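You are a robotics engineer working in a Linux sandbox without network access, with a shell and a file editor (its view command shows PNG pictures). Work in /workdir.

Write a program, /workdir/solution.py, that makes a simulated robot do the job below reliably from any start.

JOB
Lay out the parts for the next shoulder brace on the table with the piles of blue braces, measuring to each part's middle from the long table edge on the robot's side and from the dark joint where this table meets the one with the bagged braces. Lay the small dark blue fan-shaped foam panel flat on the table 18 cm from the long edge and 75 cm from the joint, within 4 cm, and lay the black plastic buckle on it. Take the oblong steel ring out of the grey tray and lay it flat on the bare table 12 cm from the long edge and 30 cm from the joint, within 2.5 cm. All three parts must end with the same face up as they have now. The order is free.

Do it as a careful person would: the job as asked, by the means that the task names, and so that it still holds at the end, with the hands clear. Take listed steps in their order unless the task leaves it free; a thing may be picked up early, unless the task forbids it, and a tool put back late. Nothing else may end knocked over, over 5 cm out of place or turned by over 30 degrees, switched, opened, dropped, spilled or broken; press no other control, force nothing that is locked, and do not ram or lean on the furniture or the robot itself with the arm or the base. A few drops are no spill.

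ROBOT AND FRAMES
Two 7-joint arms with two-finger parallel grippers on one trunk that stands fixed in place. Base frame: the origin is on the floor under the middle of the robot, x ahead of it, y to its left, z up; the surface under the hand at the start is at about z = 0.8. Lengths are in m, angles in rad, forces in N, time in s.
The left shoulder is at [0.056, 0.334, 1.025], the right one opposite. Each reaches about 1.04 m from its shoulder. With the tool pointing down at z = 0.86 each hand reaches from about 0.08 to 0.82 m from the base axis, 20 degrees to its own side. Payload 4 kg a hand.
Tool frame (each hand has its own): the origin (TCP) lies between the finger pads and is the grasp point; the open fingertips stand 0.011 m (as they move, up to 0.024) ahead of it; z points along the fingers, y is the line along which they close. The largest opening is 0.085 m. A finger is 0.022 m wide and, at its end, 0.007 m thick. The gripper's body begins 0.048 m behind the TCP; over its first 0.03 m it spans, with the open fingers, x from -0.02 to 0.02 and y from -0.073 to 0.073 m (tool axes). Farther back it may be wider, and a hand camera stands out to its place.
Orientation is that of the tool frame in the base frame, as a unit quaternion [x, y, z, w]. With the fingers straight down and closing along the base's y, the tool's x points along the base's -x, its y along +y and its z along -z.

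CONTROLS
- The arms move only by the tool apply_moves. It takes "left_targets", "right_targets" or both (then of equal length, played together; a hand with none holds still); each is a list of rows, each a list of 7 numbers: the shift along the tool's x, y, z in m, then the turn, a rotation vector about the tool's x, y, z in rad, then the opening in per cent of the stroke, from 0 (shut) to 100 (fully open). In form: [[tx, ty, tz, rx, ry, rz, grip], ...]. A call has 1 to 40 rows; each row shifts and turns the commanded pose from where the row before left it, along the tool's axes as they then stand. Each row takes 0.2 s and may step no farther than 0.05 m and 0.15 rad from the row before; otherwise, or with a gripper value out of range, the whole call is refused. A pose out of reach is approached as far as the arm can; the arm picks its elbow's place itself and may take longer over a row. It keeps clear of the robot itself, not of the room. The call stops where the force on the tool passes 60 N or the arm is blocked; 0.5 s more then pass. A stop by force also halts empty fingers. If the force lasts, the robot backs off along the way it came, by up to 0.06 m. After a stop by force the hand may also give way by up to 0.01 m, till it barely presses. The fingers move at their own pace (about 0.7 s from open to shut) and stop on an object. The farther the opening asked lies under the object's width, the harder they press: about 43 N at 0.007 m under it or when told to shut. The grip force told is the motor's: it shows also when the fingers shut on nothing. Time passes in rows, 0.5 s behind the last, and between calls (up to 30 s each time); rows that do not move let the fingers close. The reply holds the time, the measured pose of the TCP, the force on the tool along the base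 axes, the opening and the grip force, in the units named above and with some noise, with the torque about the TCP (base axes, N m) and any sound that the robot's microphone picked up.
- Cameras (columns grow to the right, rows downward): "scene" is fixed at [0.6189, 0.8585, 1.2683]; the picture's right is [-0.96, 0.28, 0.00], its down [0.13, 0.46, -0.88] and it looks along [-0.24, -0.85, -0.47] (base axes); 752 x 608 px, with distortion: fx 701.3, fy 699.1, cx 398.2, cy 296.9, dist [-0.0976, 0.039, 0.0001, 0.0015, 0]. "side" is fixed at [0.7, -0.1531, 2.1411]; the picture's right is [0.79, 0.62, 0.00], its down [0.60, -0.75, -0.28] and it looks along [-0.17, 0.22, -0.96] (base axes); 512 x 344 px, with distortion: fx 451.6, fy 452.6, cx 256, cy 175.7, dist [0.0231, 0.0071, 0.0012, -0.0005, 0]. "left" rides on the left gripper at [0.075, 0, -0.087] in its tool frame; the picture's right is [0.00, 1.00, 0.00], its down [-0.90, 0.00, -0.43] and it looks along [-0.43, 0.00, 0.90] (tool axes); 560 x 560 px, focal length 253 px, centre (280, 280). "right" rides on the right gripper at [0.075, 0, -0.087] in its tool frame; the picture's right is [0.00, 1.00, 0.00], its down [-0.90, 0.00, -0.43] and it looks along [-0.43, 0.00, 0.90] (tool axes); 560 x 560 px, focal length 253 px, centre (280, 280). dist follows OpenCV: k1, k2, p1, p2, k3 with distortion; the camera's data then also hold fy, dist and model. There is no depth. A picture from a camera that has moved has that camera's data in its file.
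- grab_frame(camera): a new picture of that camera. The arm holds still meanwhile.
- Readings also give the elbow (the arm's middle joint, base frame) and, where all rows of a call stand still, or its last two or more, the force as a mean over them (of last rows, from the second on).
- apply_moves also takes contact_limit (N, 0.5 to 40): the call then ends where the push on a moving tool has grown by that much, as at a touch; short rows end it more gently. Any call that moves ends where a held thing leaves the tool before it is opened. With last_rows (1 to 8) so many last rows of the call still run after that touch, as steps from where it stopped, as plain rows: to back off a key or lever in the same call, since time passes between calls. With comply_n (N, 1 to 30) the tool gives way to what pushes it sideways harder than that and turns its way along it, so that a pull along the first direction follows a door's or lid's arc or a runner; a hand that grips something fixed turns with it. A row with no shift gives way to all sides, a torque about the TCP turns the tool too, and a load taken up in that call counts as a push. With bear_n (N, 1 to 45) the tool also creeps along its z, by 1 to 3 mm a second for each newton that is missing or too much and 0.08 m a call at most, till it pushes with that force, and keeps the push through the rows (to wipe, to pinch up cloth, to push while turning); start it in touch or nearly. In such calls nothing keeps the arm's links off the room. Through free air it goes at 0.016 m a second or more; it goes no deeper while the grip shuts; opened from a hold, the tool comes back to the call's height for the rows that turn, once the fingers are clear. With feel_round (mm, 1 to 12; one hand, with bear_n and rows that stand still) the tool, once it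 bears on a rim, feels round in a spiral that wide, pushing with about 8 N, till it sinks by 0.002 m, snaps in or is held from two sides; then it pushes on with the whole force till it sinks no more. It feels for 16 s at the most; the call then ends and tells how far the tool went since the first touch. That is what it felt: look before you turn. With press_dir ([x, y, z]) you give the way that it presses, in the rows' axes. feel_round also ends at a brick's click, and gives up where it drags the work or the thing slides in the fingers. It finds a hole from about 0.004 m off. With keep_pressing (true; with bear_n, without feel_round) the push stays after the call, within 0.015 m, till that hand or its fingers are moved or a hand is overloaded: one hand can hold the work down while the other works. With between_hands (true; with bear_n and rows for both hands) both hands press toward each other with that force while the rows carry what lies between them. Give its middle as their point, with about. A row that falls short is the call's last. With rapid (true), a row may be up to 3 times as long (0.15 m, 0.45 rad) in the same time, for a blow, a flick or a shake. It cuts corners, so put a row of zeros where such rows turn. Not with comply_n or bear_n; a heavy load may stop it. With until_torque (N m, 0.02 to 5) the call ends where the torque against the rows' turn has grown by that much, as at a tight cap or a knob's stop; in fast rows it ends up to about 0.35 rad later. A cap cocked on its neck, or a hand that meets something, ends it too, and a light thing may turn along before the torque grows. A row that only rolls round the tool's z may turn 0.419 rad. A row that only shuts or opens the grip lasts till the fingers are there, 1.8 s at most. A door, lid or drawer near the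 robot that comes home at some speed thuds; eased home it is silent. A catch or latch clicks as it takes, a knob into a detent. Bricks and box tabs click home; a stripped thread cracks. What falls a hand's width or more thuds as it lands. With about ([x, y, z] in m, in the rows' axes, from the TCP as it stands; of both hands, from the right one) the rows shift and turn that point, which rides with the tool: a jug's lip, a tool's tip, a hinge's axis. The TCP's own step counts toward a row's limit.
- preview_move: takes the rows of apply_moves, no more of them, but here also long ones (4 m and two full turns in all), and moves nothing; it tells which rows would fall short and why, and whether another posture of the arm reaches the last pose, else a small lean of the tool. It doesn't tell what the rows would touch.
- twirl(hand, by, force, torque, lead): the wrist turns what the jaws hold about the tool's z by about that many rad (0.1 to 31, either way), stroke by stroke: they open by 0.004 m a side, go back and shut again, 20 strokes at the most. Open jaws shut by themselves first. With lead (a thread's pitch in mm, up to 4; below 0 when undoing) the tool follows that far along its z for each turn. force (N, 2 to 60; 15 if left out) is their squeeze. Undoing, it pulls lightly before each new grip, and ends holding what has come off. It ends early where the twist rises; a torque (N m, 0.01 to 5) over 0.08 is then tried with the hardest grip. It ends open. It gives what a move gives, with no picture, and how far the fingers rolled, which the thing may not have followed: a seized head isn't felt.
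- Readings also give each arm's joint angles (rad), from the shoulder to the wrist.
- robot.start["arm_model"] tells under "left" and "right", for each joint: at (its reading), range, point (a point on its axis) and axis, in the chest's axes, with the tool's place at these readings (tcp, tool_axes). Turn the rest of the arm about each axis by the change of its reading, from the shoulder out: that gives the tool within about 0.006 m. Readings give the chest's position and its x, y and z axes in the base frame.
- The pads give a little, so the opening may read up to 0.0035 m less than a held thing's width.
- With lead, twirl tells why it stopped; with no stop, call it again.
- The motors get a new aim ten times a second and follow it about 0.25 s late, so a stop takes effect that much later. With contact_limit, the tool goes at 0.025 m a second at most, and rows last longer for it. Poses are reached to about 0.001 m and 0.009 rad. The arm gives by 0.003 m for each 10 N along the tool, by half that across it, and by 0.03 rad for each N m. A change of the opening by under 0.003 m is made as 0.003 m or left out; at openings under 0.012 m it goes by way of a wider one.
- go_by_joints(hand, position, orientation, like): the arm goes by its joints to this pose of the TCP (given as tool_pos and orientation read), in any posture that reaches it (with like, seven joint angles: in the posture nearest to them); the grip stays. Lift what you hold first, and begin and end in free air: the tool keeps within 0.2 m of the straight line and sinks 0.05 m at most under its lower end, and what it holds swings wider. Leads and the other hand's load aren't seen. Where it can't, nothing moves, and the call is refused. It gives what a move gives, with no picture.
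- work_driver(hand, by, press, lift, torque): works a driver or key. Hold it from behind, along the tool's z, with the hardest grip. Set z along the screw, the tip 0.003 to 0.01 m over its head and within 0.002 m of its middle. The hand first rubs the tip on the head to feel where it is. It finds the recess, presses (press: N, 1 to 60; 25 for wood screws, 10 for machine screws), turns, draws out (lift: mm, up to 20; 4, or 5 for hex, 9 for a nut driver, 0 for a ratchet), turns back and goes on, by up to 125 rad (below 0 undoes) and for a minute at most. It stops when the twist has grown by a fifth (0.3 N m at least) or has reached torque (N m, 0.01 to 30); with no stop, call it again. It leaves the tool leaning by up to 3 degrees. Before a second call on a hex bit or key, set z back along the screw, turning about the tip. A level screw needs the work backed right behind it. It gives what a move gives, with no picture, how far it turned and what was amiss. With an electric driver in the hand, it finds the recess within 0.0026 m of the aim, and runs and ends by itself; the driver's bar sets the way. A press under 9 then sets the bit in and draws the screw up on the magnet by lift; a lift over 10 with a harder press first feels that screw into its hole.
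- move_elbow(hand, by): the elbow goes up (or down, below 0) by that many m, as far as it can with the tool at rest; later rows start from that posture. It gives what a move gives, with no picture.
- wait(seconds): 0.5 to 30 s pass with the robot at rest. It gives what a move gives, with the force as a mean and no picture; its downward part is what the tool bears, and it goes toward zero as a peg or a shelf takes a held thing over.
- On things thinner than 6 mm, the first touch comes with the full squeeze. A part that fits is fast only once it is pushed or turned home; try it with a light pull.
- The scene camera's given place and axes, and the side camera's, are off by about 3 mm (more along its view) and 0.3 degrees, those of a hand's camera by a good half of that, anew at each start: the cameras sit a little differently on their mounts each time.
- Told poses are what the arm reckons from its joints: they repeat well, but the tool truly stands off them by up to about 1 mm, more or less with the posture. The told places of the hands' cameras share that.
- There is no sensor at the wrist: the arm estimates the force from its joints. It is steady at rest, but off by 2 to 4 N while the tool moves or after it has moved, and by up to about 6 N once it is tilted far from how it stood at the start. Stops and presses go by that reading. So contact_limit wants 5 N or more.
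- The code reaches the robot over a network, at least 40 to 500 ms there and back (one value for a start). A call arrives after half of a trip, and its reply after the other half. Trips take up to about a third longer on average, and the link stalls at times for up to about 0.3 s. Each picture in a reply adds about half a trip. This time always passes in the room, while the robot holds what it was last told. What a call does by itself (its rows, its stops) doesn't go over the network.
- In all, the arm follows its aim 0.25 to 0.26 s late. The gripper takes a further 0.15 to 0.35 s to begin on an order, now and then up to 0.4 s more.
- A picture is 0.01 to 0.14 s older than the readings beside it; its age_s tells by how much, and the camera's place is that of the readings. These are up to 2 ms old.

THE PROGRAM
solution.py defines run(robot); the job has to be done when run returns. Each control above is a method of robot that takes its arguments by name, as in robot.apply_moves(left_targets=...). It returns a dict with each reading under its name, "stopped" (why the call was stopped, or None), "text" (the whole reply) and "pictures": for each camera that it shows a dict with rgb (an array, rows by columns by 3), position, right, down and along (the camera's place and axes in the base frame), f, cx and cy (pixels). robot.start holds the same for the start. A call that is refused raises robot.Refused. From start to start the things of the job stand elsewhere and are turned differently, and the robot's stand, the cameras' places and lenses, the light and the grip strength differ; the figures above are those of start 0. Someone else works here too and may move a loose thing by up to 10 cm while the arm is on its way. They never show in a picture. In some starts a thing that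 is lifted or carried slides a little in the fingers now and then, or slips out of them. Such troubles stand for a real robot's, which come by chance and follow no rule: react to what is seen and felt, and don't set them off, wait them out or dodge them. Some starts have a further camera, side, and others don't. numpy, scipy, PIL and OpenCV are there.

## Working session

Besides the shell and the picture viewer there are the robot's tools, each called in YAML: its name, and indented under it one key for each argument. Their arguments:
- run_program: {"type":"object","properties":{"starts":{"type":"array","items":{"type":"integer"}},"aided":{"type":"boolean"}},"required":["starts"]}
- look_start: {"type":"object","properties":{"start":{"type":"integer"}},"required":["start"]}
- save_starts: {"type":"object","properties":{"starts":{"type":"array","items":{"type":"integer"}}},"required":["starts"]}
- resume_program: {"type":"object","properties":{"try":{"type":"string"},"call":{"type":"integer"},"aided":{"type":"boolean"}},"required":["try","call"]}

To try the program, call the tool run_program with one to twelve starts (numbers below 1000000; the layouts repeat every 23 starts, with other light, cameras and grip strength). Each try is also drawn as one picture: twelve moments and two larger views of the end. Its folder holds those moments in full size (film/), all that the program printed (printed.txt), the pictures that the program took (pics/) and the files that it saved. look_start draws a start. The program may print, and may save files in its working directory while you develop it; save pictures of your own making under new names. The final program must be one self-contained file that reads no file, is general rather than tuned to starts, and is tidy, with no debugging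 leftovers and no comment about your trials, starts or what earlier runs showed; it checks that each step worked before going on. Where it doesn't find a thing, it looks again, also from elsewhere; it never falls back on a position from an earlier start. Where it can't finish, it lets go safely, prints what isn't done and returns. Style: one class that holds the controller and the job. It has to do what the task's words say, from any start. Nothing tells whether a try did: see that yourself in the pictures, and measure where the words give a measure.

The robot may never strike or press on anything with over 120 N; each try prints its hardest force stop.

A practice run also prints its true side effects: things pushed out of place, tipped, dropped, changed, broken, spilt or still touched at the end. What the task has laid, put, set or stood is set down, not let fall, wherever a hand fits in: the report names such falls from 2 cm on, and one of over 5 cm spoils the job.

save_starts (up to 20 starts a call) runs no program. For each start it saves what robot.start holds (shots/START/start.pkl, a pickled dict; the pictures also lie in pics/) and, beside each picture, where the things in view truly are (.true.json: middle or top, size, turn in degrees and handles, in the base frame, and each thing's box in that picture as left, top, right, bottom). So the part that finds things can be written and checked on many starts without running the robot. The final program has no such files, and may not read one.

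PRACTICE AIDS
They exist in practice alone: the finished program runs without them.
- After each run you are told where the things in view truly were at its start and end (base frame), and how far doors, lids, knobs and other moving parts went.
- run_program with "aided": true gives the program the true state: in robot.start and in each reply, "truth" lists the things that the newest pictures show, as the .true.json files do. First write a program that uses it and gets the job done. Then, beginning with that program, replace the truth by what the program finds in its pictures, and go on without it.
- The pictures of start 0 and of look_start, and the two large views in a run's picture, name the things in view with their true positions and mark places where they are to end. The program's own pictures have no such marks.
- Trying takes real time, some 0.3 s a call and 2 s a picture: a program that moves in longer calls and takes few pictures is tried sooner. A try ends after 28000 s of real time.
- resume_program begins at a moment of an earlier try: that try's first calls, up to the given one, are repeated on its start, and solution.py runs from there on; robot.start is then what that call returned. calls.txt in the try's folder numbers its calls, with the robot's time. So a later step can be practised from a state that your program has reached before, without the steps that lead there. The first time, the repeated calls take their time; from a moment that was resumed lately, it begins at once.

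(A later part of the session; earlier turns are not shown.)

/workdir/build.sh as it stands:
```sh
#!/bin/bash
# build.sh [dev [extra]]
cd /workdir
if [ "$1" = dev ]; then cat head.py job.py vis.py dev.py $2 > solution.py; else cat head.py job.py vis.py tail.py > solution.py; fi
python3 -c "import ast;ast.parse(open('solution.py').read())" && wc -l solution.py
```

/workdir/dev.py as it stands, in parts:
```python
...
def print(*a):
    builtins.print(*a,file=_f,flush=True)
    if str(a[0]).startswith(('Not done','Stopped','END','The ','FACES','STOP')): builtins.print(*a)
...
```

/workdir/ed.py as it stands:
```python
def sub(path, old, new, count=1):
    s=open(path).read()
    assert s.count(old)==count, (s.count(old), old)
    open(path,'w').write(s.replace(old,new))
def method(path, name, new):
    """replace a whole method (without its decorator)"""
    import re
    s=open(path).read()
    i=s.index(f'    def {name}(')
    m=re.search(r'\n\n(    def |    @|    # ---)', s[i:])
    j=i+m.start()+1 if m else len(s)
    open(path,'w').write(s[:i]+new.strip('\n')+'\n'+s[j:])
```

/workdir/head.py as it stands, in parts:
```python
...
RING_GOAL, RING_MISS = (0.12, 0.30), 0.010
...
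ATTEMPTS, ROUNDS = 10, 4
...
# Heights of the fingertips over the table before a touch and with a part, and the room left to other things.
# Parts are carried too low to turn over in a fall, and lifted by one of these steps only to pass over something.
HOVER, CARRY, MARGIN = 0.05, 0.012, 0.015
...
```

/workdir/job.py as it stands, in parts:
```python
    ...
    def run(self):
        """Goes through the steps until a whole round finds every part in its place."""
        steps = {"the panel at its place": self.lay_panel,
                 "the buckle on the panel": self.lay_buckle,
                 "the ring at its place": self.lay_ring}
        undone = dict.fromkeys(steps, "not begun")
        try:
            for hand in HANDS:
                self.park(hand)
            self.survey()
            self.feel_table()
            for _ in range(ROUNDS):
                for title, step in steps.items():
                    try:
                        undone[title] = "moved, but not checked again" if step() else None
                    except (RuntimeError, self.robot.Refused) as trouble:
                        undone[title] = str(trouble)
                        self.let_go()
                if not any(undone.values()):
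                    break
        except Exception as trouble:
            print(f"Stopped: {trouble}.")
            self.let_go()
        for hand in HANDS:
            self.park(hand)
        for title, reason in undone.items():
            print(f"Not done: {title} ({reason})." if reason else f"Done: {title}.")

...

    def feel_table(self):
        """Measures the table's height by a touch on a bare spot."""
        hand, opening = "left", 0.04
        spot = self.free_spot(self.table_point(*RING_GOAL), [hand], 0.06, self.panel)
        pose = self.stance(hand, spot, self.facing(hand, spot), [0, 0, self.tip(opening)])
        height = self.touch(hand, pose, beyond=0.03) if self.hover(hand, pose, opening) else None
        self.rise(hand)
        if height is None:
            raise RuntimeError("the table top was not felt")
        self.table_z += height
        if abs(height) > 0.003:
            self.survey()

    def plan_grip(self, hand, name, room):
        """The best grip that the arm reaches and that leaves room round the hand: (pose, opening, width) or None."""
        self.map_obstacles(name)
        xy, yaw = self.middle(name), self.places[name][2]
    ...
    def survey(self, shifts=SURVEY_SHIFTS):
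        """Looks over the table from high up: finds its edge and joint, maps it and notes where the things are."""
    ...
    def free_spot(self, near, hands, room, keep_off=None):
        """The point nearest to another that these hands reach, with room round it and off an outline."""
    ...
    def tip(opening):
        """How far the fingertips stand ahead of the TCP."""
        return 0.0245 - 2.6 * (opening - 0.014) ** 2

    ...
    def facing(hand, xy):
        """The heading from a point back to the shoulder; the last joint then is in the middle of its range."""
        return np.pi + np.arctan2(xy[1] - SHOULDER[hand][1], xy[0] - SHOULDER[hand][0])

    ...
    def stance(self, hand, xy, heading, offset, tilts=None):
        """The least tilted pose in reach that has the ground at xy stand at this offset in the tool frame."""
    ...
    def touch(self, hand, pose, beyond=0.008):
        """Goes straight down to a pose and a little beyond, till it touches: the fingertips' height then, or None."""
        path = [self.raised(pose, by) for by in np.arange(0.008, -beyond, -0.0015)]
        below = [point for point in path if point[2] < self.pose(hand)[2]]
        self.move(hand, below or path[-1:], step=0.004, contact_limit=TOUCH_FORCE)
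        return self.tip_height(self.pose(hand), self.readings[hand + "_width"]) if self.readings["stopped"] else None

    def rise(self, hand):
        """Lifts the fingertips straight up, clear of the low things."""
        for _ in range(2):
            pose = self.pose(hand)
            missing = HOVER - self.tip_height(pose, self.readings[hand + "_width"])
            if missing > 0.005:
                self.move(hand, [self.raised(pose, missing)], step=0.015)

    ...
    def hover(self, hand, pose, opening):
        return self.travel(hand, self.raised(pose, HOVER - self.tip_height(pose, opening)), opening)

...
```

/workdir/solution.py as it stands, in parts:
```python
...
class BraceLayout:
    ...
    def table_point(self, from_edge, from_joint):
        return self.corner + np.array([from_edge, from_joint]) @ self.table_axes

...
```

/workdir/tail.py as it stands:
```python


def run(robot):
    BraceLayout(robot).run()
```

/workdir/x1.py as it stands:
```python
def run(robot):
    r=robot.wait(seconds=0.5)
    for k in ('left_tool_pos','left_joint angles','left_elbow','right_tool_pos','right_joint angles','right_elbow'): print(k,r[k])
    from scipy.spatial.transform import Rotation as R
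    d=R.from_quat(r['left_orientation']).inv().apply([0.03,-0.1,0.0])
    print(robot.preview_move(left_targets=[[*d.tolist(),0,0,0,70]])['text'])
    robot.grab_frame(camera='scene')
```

```bash
cd /workdir && python3 - <<'E'
from ed import *
method('job.py','feel_table','''
    def feel_table(self):
        """Measures the table's height by a touch on a bare spot; where it differs, looks and feels once more."""
        hand, opening = "left", 0.04
        for _ in range(ROUNDS):
            spot = self.free_spot(self.table_point(*RING_GOAL), [hand], 0.06, self.panel)
            pose = self.stance(hand, spot, self.facing(hand, spot), [0, 0, self.tip(opening)])
            height = self.touch(hand, pose, beyond=0.03) if self.hover(hand, pose, opening) else None
            self.rise(hand)
            if height is not None:
                self.table_z += height
                if abs(height) < 0.003:
                    return
            self.survey()
        raise RuntimeError("the table top was not felt")
''')
sub('head.py','# Parts are carried too low to turn over in a fall, and lifted by one of these steps only to pass over something.','# Parts are carried low, where a fall hardly turns them over, and lifted by one of these steps to pass over things.')
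E
./build.sh; awk 'length>120' solution.py; python3 -c "print([(s,s%23) for s in (107,109,110,112,113,138,145,165,188,211,234,257)])"
```

```text
919 solution.py
[(107, 15), (109, 17), (110, 18), (112, 20), (113, 21), (138, 0), (145, 7), (165, 4), (188, 4), (211, 4), (234, 4), (257, 4)]
```

run_program:
  starts: [107,109,110,112,113,138]

```text
start 107: the program ran to its end; ended at 320 s after 115 calls; force stops 0; side effects: none; picture: runs/020_start107/film.png
truly, at the start (base frame, m): foam panel middle [0.536, 0.088, 0.805], turned 85.0 degrees; buckle middle [0.628, 0.567, 0.805], turned -171.0 degrees; strap ring middle [0.6, -0.33, 0.806], turned 0.0 degrees; marker pen middle [0.6, 0.26, 0.809], turned 0.0 degrees; empty grey tray middle [0.6, -0.33, 0.817], turned 0.0 degrees; pen middle [0.635, 0.47, 0.805], turned -17.0 degrees; blue date stamp middle [0.718, 0.141, 0.825], turned -42.0 degrees
truly, at the end (base frame, m): foam panel middle [0.588, -0.111, 0.804]; buckle middle [0.576, -0.1, 0.814], turned 160.0 degrees; strap ring middle [0.519, 0.351, 0.802], turned -5.0 degrees; pen middle [0.635, 0.47, 0.805], turned -17.0 degrees
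Done: the panel at its place.
Done: the buckle on the panel.
Done: the ring at its place.

start 109: the program ran to its end; ended at 305 s after 110 calls; force stops 0; side effects: none; picture: runs/020_start109/film.png
truly, at the start (base frame, m): foam panel middle [0.433, 0.05, 0.805], turned -98.0 degrees; buckle middle [0.538, 0.335, 0.805], turned -60.0 degrees; strap ring middle [0.55, -0.38, 0.806], turned 0.0 degrees; marker pen middle [0.55, 0.21, 0.809], turned 0.0 degrees; empty grey tray middle [0.55, -0.38, 0.817], turned 0.0 degrees; blue date stamp middle [0.668, 0.091, 0.825], turned -42.0 degrees; pen middle [0.585, 0.42, 0.805], turned -17.0 degrees
truly, at the end (base frame, m): foam panel middle [0.522, -0.131, 0.804]; buckle middle [0.531, -0.143, 0.814], turned -59.0 degrees; strap ring middle [0.471, 0.299, 0.802], turned 0.0 degrees; pen middle [0.585, 0.42, 0.805], turned -17.0 degrees; empty grey tray middle [0.55, -0.381, 0.817], turned 0.0 degrees
Done: the panel at its place.
Done: the buckle on the panel.
Done: the ring at its place.

start 110: the program ran to its end; ended at 331 s after 107 calls; force stops 0; side effects: none; picture: runs/020_start110/film.png
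truly, at the start (base frame, m): foam panel middle [0.446, 0.094, 0.805], turned 90.0 degrees; buckle middle [0.459, 0.383, 0.805], turned 40.0 degrees; strap ring middle [0.55, -0.33, 0.806], turned 0.0 degrees; marker pen middle [0.55, 0.26, 0.809], turned 0.0 degrees; pen middle [0.585, 0.47, 0.805], turned -17.0 degrees; blue date stamp middle [0.668, 0.141, 0.825], turned -42.0 degrees; empty grey tray middle [0.55, -0.33, 0.817], turned 0.0 degrees
truly, at the end (base frame, m): foam panel middle [0.54, -0.11, 0.804]; buckle middle [0.535, -0.097, 0.814], turned 39.0 degrees; strap ring middle [0.472, 0.351, 0.802], turned -3.0 degrees; pen middle [0.585, 0.47, 0.805], turned -17.0 degrees; empty grey tray middle [0.55, -0.329, 0.817], turned 0.0 degrees
Done: the panel at its place.
Done: the buckle on the panel.
Done: the ring at its place.

start 112: the program ran to its end; ended at 360 s after 146 calls; force stops 0; side effects: none; picture: runs/020_start112/film.png
truly, at the start (base frame, m): foam panel middle [0.489, 0.066, 0.805], turned 89.0 degrees; buckle middle [0.71, 0.418, 0.805], turned 87.0 degrees; strap ring middle [0.55, -0.38, 0.806], turned 0.0 degrees; marker pen middle [0.55, 0.21, 0.809], turned 0.0 degrees; blue date stamp middle [0.668, 0.091, 0.825], turned -42.0 degrees; empty grey tray middle [0.55, -0.38, 0.817], turned 0.0 degrees; pen middle [0.585, 0.42, 0.805], turned -17.0 degrees
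truly, at the end (base frame, m): foam panel middle [0.537, -0.159, 0.804]; buckle middle [0.528, -0.144, 0.814], turned 30.0 degrees; strap ring middle [0.471, 0.301, 0.802], turned 3.0 degrees; pen middle [0.585, 0.42, 0.805], turned -17.0 degrees; empty grey tray middle [0.55, -0.38, 0.817], turned 0.0 degrees
The ring slipped out of the fingers; which face it landed on is not checked.
The ring slipped out of the fingers; which face it landed on is not checked.
Done: the panel at its place.
Done: the buckle on the panel.
Done: the ring at its place.

start 113: the program ran to its end; ended at 269 s after 100 calls; force stops 0; side effects: none; picture: runs/020_start113/film.png
truly, at the start (base frame, m): foam panel middle [0.428, 0.022, 0.805], turned 88.0 degrees; buckle middle [0.674, 0.257, 0.805], turned -127.0 degrees; strap ring middle [0.55, -0.33, 0.806], turned 0.0 degrees; empty grey tray middle [0.55, -0.33, 0.817], turned 0.0 degrees; marker pen middle [0.55, 0.26, 0.809], turned 0.0 degrees; blue date stamp middle [0.668, 0.141, 0.825], turned -42.0 degrees; pen middle [0.585, 0.47, 0.805], turned -17.0 degrees
truly, at the end (base frame, m): foam panel middle [0.537, -0.107, 0.804]; buckle middle [0.53, -0.094, 0.814], turned -127.0 degrees; strap ring middle [0.471, 0.352, 0.802], turned 31.0 degrees; pen middle [0.585, 0.47, 0.805], turned -17.0 degrees; empty grey tray middle [0.55, -0.33, 0.817], turned 0.0 degrees
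Done: the panel at its place.
Done: the buckle on the panel.
Done: the ring at its place.

start 138: the program ran to its end; ended at 312 s after 100 calls; force stops 0; side effects: none; picture: runs/020_start138/film.png
truly, at the start (base frame, m): foam panel middle [0.481, 0.14, 0.805], turned 0.0 degrees; buckle middle [0.671, 0.338, 0.805], turned -69.0 degrees; strap ring middle [0.55, -0.28, 0.806], turned 0.0 degrees; marker pen middle [0.55, 0.31, 0.809], turned 0.0 degrees; empty grey tray middle [0.55, -0.28, 0.817], turned 0.0 degrees; pen middle [0.585, 0.52, 0.805], turned -17.0 degrees; blue date stamp middle [0.668, 0.191, 0.825], turned -42.0 degrees
truly, at the end (base frame, m): foam panel middle [0.514, -0.055, 0.804]; buckle middle [0.527, -0.046, 0.814], turned -68.0 degrees; strap ring middle [0.472, 0.4, 0.802], turned -1.0 degrees; pen middle [0.585, 0.52, 0.805], turned -17.0 degrees
Done: the panel at its place.
Done: the buckle on the panel.
Done: the ring at its place.
```

View /workdir/runs/020_start112/film.png

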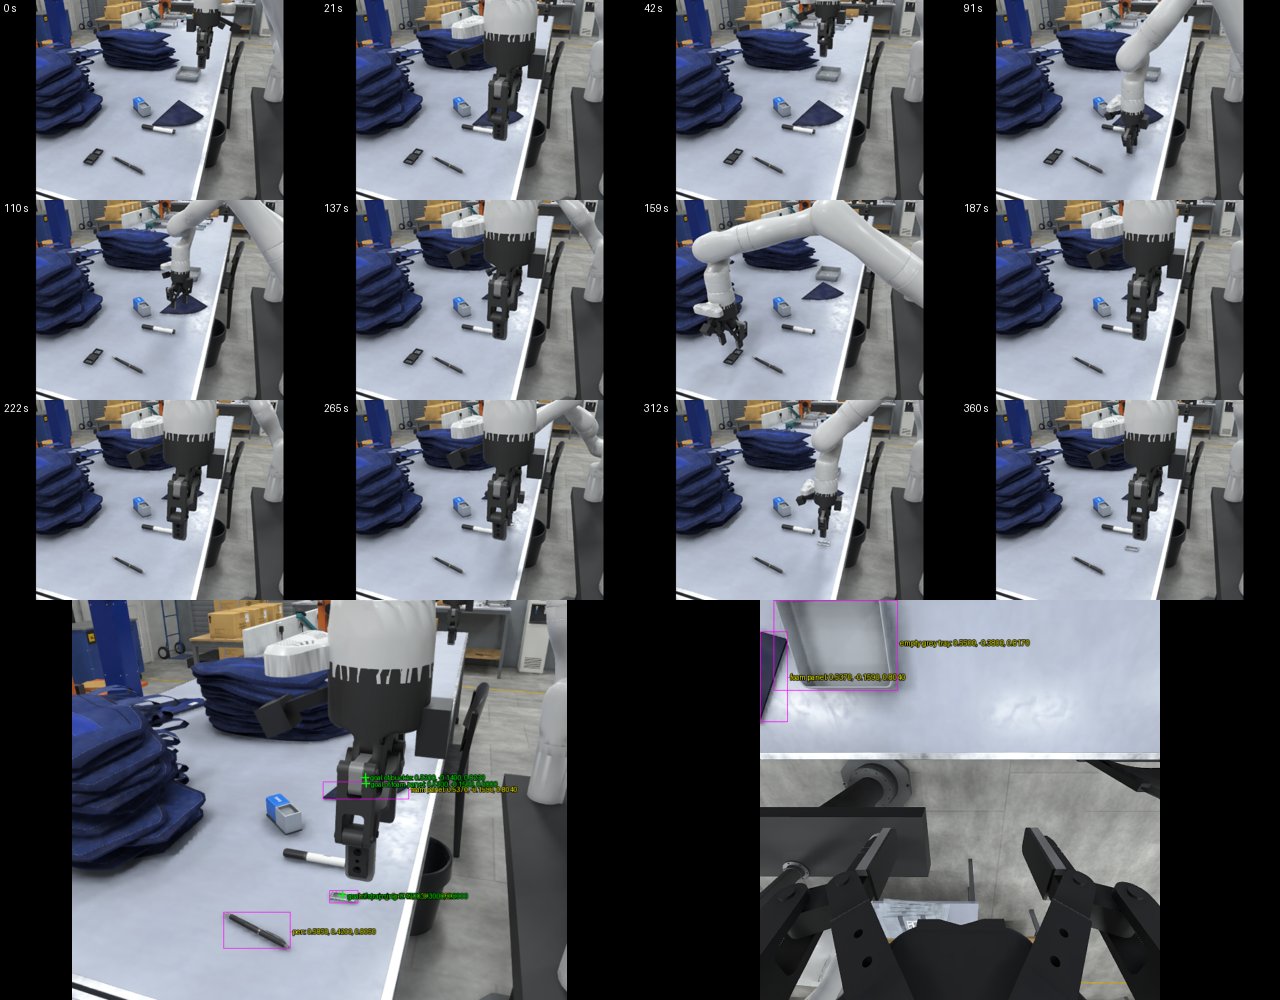

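run_program:
  starts: [145,165,1003,2024,3339,4622]

```text
start 145: the program ran to its end; ended at 267 s after 100 calls; force stops 0; side effects: none; picture: runs/021_start145/film.png
truly, at the start (base frame, m): foam panel middle [0.481, 0.09, 0.805], turned 0.0 degrees; buckle middle [0.822, 0.538, 0.805], turned 28.0 degrees; strap ring middle [0.55, -0.33, 0.806], turned 0.0 degrees; marker pen middle [0.55, 0.26, 0.809], turned 0.0 degrees; empty grey tray middle [0.55, -0.33, 0.817], turned 0.0 degrees; pen middle [0.585, 0.47, 0.805], turned -17.0 degrees; blue date stamp middle [0.668, 0.141, 0.825], turned -42.0 degrees
truly, at the end (base frame, m): foam panel middle [0.516, -0.104, 0.804]; buckle middle [0.522, -0.091, 0.814], turned -31.0 degrees; strap ring middle [0.47, 0.349, 0.802], turned 26.0 degrees; pen middle [0.585, 0.47, 0.805], turned -17.0 degrees; empty grey tray middle [0.55, -0.33, 0.817], turned 0.0 degrees
Done: the panel at its place.
Done: the buckle on the panel.
Done: the ring at its place.

start 165: the program ran to its end; ended at 293 s after 101 calls; force stops 0; side effects: none; picture: runs/021_start165/film.png
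truly, at the start (base frame, m): foam panel middle [0.463, 0.171, 0.805], turned -11.0 degrees; buckle middle [0.506, 0.385, 0.805], turned 115.0 degrees; strap ring middle [0.55, -0.28, 0.806], turned 0.0 degrees; marker pen middle [0.55, 0.31, 0.809], turned 0.0 degrees; empty grey tray middle [0.55, -0.28, 0.817], turned 0.0 degrees; blue date stamp middle [0.668, 0.191, 0.825], turned -42.0 degrees; pen middle [0.585, 0.52, 0.805], turned -17.0 degrees
truly, at the end (base frame, m): foam panel middle [0.521, -0.052, 0.804]; buckle middle [0.539, -0.05, 0.814], turned 114.0 degrees; strap ring middle [0.47, 0.4, 0.802], turned -3.0 degrees; pen middle [0.585, 0.52, 0.805], turned -17.0 degrees; marker pen middle [0.55, 0.31, 0.809], turned 0.0 degrees
Done: the panel at its place.
Done: the buckle on the panel.
Done: the ring at its place.

start 1003: the program ran to its end; ended at 303 s after 114 calls; force stops 0; side effects: none; picture: runs/021_start1003/film.png
truly, at the start (base frame, m): foam panel middle [0.517, -0.035, 0.805], turned 176.0 degrees; buckle middle [0.751, 0.539, 0.805], turned 47.0 degrees; strap ring middle [0.55, -0.33, 0.806], turned 0.0 degrees; pen middle [0.585, 0.47, 0.805], turned -17.0 degrees; marker pen middle [0.55, 0.26, 0.809], turned 0.0 degrees; empty grey tray middle [0.55, -0.33, 0.817], turned 0.0 degrees; blue date stamp middle [0.668, 0.141, 0.825], turned -42.0 degrees
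truly, at the end (base frame, m): foam panel middle [0.546, -0.092, 0.804]; buckle middle [0.53, -0.098, 0.814], turned -14.0 degrees; strap ring middle [0.471, 0.349, 0.802], turned -4.0 degrees; pen middle [0.585, 0.47, 0.805], turned -17.0 degrees; empty grey tray middle [0.55, -0.33, 0.817], turned 0.0 degrees
The ring slipped out of the fingers; which face it landed on is not checked.
Done: the panel at its place.
Done: the buckle on the panel.
Done: the ring at its place.

start 2024: the program ran to its end; ended at 318 s after 107 calls; force stops 0; side effects: none; picture: runs/021_start2024/film.png
truly, at the start (base frame, m): foam panel middle [0.481, 0.14, 0.805], turned 0.0 degrees; buckle middle [0.671, 0.338, 0.805], turned -69.0 degrees; strap ring middle [0.55, -0.28, 0.806], turned 0.0 degrees; pen middle [0.585, 0.52, 0.805], turned -17.0 degrees; marker pen middle [0.55, 0.31, 0.809], turned 0.0 degrees; empty grey tray middle [0.55, -0.28, 0.817], turned 0.0 degrees; blue date stamp middle [0.668, 0.191, 0.825], turned -42.0 degrees
truly, at the end (base frame, m): foam panel middle [0.52, -0.056, 0.804]; buckle middle [0.532, -0.04, 0.814], turned -67.0 degrees; strap ring middle [0.47, 0.399, 0.802], turned 26.0 degrees; pen middle [0.585, 0.52, 0.805], turned -17.0 degrees; marker pen middle [0.55, 0.31, 0.809], turned 0.0 degrees
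Done: the panel at its place.
Done: the buckle on the panel.
Done: the ring at its place.

start 3339: the program ran to its end; ended at 310 s after 107 calls; force stops 0; side effects: none; picture: runs/021_start3339/film.png
truly, at the start (base frame, m): foam panel middle [0.463, 0.171, 0.805], turned -11.0 degrees; buckle middle [0.506, 0.385, 0.805], turned 115.0 degrees; strap ring middle [0.55, -0.28, 0.806], turned 0.0 degrees; marker pen middle [0.55, 0.31, 0.809], turned 0.0 degrees; blue date stamp middle [0.668, 0.191, 0.825], turned -42.0 degrees; empty grey tray middle [0.55, -0.28, 0.817], turned 0.0 degrees; pen middle [0.585, 0.52, 0.805], turned -17.0 degrees
truly, at the end (base frame, m): foam panel middle [0.517, -0.049, 0.804]; buckle middle [0.529, -0.041, 0.814], turned 114.0 degrees; strap ring middle [0.472, 0.398, 0.802], turned 31.0 degrees; pen middle [0.585, 0.52, 0.805], turned -17.0 degrees; marker pen middle [0.55, 0.31, 0.809], turned 0.0 degrees
The ring slipped out of the fingers; which face it landed on is not checked.
Done: the panel at its place.
Done: the buckle on the panel.
Done: the ring at its place.

start 4622: the program ran to its end; ended at 319 s after 109 calls; force stops 0; side effects: none; picture: runs/021_start4622/film.png
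truly, at the start (base frame, m): foam panel middle [0.531, 0.09, 0.805], turned 0.0 degrees; buckle middle [0.76, 0.586, 0.805], turned 47.0 degrees; strap ring middle [0.6, -0.33, 0.806], turned 0.0 degrees; marker pen middle [0.6, 0.26, 0.809], turned 0.0 degrees; empty grey tray middle [0.6, -0.33, 0.817], turned 0.0 degrees; pen middle [0.635, 0.47, 0.805], turned -17.0 degrees; blue date stamp middle [0.718, 0.141, 0.825], turned -42.0 degrees
truly, at the end (base frame, m): foam panel middle [0.566, -0.107, 0.804]; buckle middle [0.576, -0.099, 0.814], turned -15.0 degrees; strap ring middle [0.518, 0.348, 0.802], turned -4.0 degrees; pen middle [0.635, 0.47, 0.805], turned -17.0 degrees
Done: the panel at its place.
Done: the buckle on the panel.
Done: the ring at its place.
```

```bash
cd /workdir; ./build.sh && cmp solution.py runs/021_start4622/solution.py && cp solution.py final.py && echo same; for r in 020_start112 021_start1003 021_start3339; do tail -1 runs/$r/calls.txt; ls runs/$r/pics | grep png | tail -14 | tr '\n' ' '; echo; done; cat runs/020_start112/pics/$(ls runs/020_start112/pics | grep json | tail -1) | head -c 600; cp x1.py solution.py; cat > solution.py <<'E'
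def run(robot):
    for cam in ('scene','left','right'):
        r=robot.grab_frame(camera=cam)
        print(cam,[(a['name'],a.get('centre'),a.get('tilt')) for a in r['truth'] if a['name'] in ('strap ring','buckle')])
E
```

```text
919 solution.py
same
146 360.4 s apply_moves
085_right.png 087_right.png 092_right.png 103_right.png 114_right.png 119_right.png 134_left.png 138_left.png 149_left.png 154_left.png 167_left.png 170_right.png 172_right.png 176_left.png 
114 302.4 s apply_moves
050_right.png 054_left.png 058_left.png 075_right.png 078_right.png 082_right.png 098_left.png 102_left.png 114_left.png 118_left.png 132_left.png 135_right.png 137_right.png 141_left.png 
107 310.0 s apply_moves
046_left.png 052_left.png 062_right.png 066_left.png 070_left.png 086_right.png 088_right.png 093_right.png 106_left.png 111_left.png 124_left.png 128_right.png 130_right.png 134_left.png 
{"position": [0.5472, 0.2938, 1.0558], "right": [-0.0789, -0.9969, -0.0056], "down": [-0.8997, 0.0688, 0.4311], "along": [-0.4294, 0.0391, -0.9023], "f": 253.2, "cx": 280.0, "cy": 280.0, "age_s": 0.118}
```

resume_program:
  try: "021_start1003"
  call: 114
  aided: true

```text
start 1003: the program ran to its end; ended at 304 s after 3 calls; force stops 0; side effects: none; picture: runs/022_start1003/film.png
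truly, at the start (base frame, m): foam panel middle [0.517, -0.035, 0.805], turned 176.0 degrees; buckle middle [0.751, 0.539, 0.805], turned 47.0 degrees; strap ring middle [0.55, -0.33, 0.806], turned 0.0 degrees; pen middle [0.585, 0.47, 0.805], turned -17.0 degrees; marker pen middle [0.55, 0.26, 0.809], turned 0.0 degrees; empty grey tray middle [0.55, -0.33, 0.817], turned 0.0 degrees; blue date stamp middle [0.668, 0.141, 0.825], turned -42.0 degrees
truly, at the end (base frame, m): foam panel middle [0.546, -0.092, 0.804]; buckle middle [0.53, -0.098, 0.814], turned -14.0 degrees; strap ring middle [0.471, 0.349, 0.802], turned -4.0 degrees; pen middle [0.585, 0.47, 0.805], turned -17.0 degrees; empty grey tray middle [0.55, -0.33, 0.817], turned 0.0 degrees
scene [('buckle', [0.53, -0.098, 0.814], 0), ('strap ring', [0.471, 0.349, 0.802], 0)]
left [('buckle', [0.53, -0.098, 0.814], 0), ('strap ring', [0.471, 0.349, 0.802], 0)]
right [('buckle', [0.53, -0.098, 0.814], 0), ('strap ring', [0.471, 0.349, 0.802], 0)]
```

resume_program:
  try: "020_start112"
  call: 146
  aided: true

```text
start 112: the program ran to its end; ended at 361 s after 3 calls; force stops 0; side effects: none; picture: runs/023_start112/film.png
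truly, at the start (base frame, m): foam panel middle [0.489, 0.066, 0.805], turned 89.0 degrees; buckle middle [0.71, 0.418, 0.805], turned 87.0 degrees; strap ring middle [0.55, -0.38, 0.806], turned 0.0 degrees; marker pen middle [0.55, 0.21, 0.809], turned 0.0 degrees; blue date stamp middle [0.668, 0.091, 0.825], turned -42.0 degrees; empty grey tray middle [0.55, -0.38, 0.817], turned 0.0 degrees; pen middle [0.585, 0.42, 0.805], turned -17.0 degrees
truly, at the end (base frame, m): foam panel middle [0.537, -0.159, 0.804]; buckle middle [0.528, -0.144, 0.814], turned 30.0 degrees; strap ring middle [0.471, 0.301, 0.802], turned 3.0 degrees; pen middle [0.585, 0.42, 0.805], turned -17.0 degrees; empty grey tray middle [0.55, -0.38, 0.817], turned 0.0 degrees
scene [('buckle', [0.528, -0.144, 0.814], 0), ('strap ring', [0.471, 0.301, 0.802], 0)]
left [('buckle', [0.528, -0.144, 0.814], 0), ('strap ring', [0.471, 0.301, 0.802], 0)]
right [('buckle', [0.528, -0.144, 0.814], 0), ('strap ring', [0.471, 0.301, 0.802], 0)]
```

resume_program:
  try: "021_start3339"
  call: 107
  aided: true

```text
start 3339: the program ran to its end; ended at 312 s after 3 calls; force stops 0; side effects: none; picture: runs/024_start3339/film.png
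truly, at the start (base frame, m): foam panel middle [0.463, 0.171, 0.805], turned -11.0 degrees; buckle middle [0.506, 0.385, 0.805], turned 115.0 degrees; strap ring middle [0.55, -0.28, 0.806], turned 0.0 degrees; marker pen middle [0.55, 0.31, 0.809], turned 0.0 degrees; blue date stamp middle [0.668, 0.191, 0.825], turned -42.0 degrees; empty grey tray middle [0.55, -0.28, 0.817], turned 0.0 degrees; pen middle [0.585, 0.52, 0.805], turned -17.0 degrees
truly, at the end (base frame, m): foam panel middle [0.517, -0.049, 0.804]; buckle middle [0.529, -0.041, 0.814], turned 114.0 degrees; strap ring middle [0.472, 0.398, 0.802], turned 31.0 degrees; pen middle [0.585, 0.52, 0.805], turned -17.0 degrees; marker pen middle [0.55, 0.31, 0.809], turned 0.0 degrees
scene [('buckle', [0.529, -0.041, 0.814], 0), ('strap ring', [0.472, 0.398, 0.802], 0)]
left [('buckle', [0.529, -0.041, 0.814], 0), ('strap ring', [0.472, 0.398, 0.802], 0)]
right [('buckle', [0.529, -0.041, 0.814], 0), ('strap ring', [0.472, 0.398, 0.802], 0)]
```

```bash
cd /workdir && ./build.sh && cmp solution.py final.py && echo SAME && wc -l solution.py && python -m py_compile solution.py && grep -nE "truth|open\(|pickle|imwrite|np\.save|np\.load" solution.py; head -40 solution.py
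```

```text
919 solution.py
SAME
919 solution.py
"""Lays out the foam panel, the buckle and the steel ring for the next shoulder brace.

Everything is found in the hand cameras' pictures, rectified onto the table top.
The floppy panel is slid to its place under two fingertips, so that it stays flat and
face up. The buckle and the ring are gripped from above and set down by touch.

A tool pose is [x, y, z, heading, tilt]: heading is the way the hand camera looks, and
tilt leans the fingers that way. A thing's place is [x, y, yaw].
"""
import contextlib

import cv2
import numpy as np
from scipy import ndimage
from scipy.spatial.transform import Rotation

# The job: distance from the long edge, distance from the joint, and the miss that is accepted.
PANEL_GOAL, PANEL_MISS = (0.18, 0.75), 0.012
RING_GOAL, RING_MISS = (0.12, 0.30), 0.010
BUCKLE_MISS = 0.025
ATTEMPTS, ROUNDS = 10, 4

# The things: length, width and height.
SIZE = {"buckle": (0.072, 0.034, 0.011), "ring": (0.046, 0.022, 0.005), "tray": (0.16, 0.13, 0.035)}
CORNERS = np.array([[1, 1], [-1, 1], [-1, -1], [1, -1]])
TRAY_FLOOR = 0.004
PANEL_AREA, PANEL_THICKNESS = 0.025, 0.008
TABLE_Z = 0.8
TRIM = 0.02  # the shiny strip along the table's edges

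# Their rims as seen from above: length and width along the rim's middle, its height, the lengths of the
# pieces that are tested, the offsets to the ground they stand out from, a fair contrast and the search cell.
RIM = {
    "buckle": dict(size=(0.068, 0.028), rise=0.006, piece=0.020, beside=(0.008,), contrast=0.5, cell=0.002),
    "ring": dict(size=(0.0415, 0.0175), rise=0.003, piece=0.011, beside=(-0.004, 0.004), contrast=0.06, cell=0.0012),
    "tray": dict(size=(0.152, 0.122), rise=0.035, piece=0.040, beside=(0.010,), contrast=0.08, cell=0.002),
}
LIKELY_MATCH, SURE_MATCH = 0.28, 0.42

# The map of the table, and the heights that it tells apart: slim things, the tray, bulky things, piles.
```

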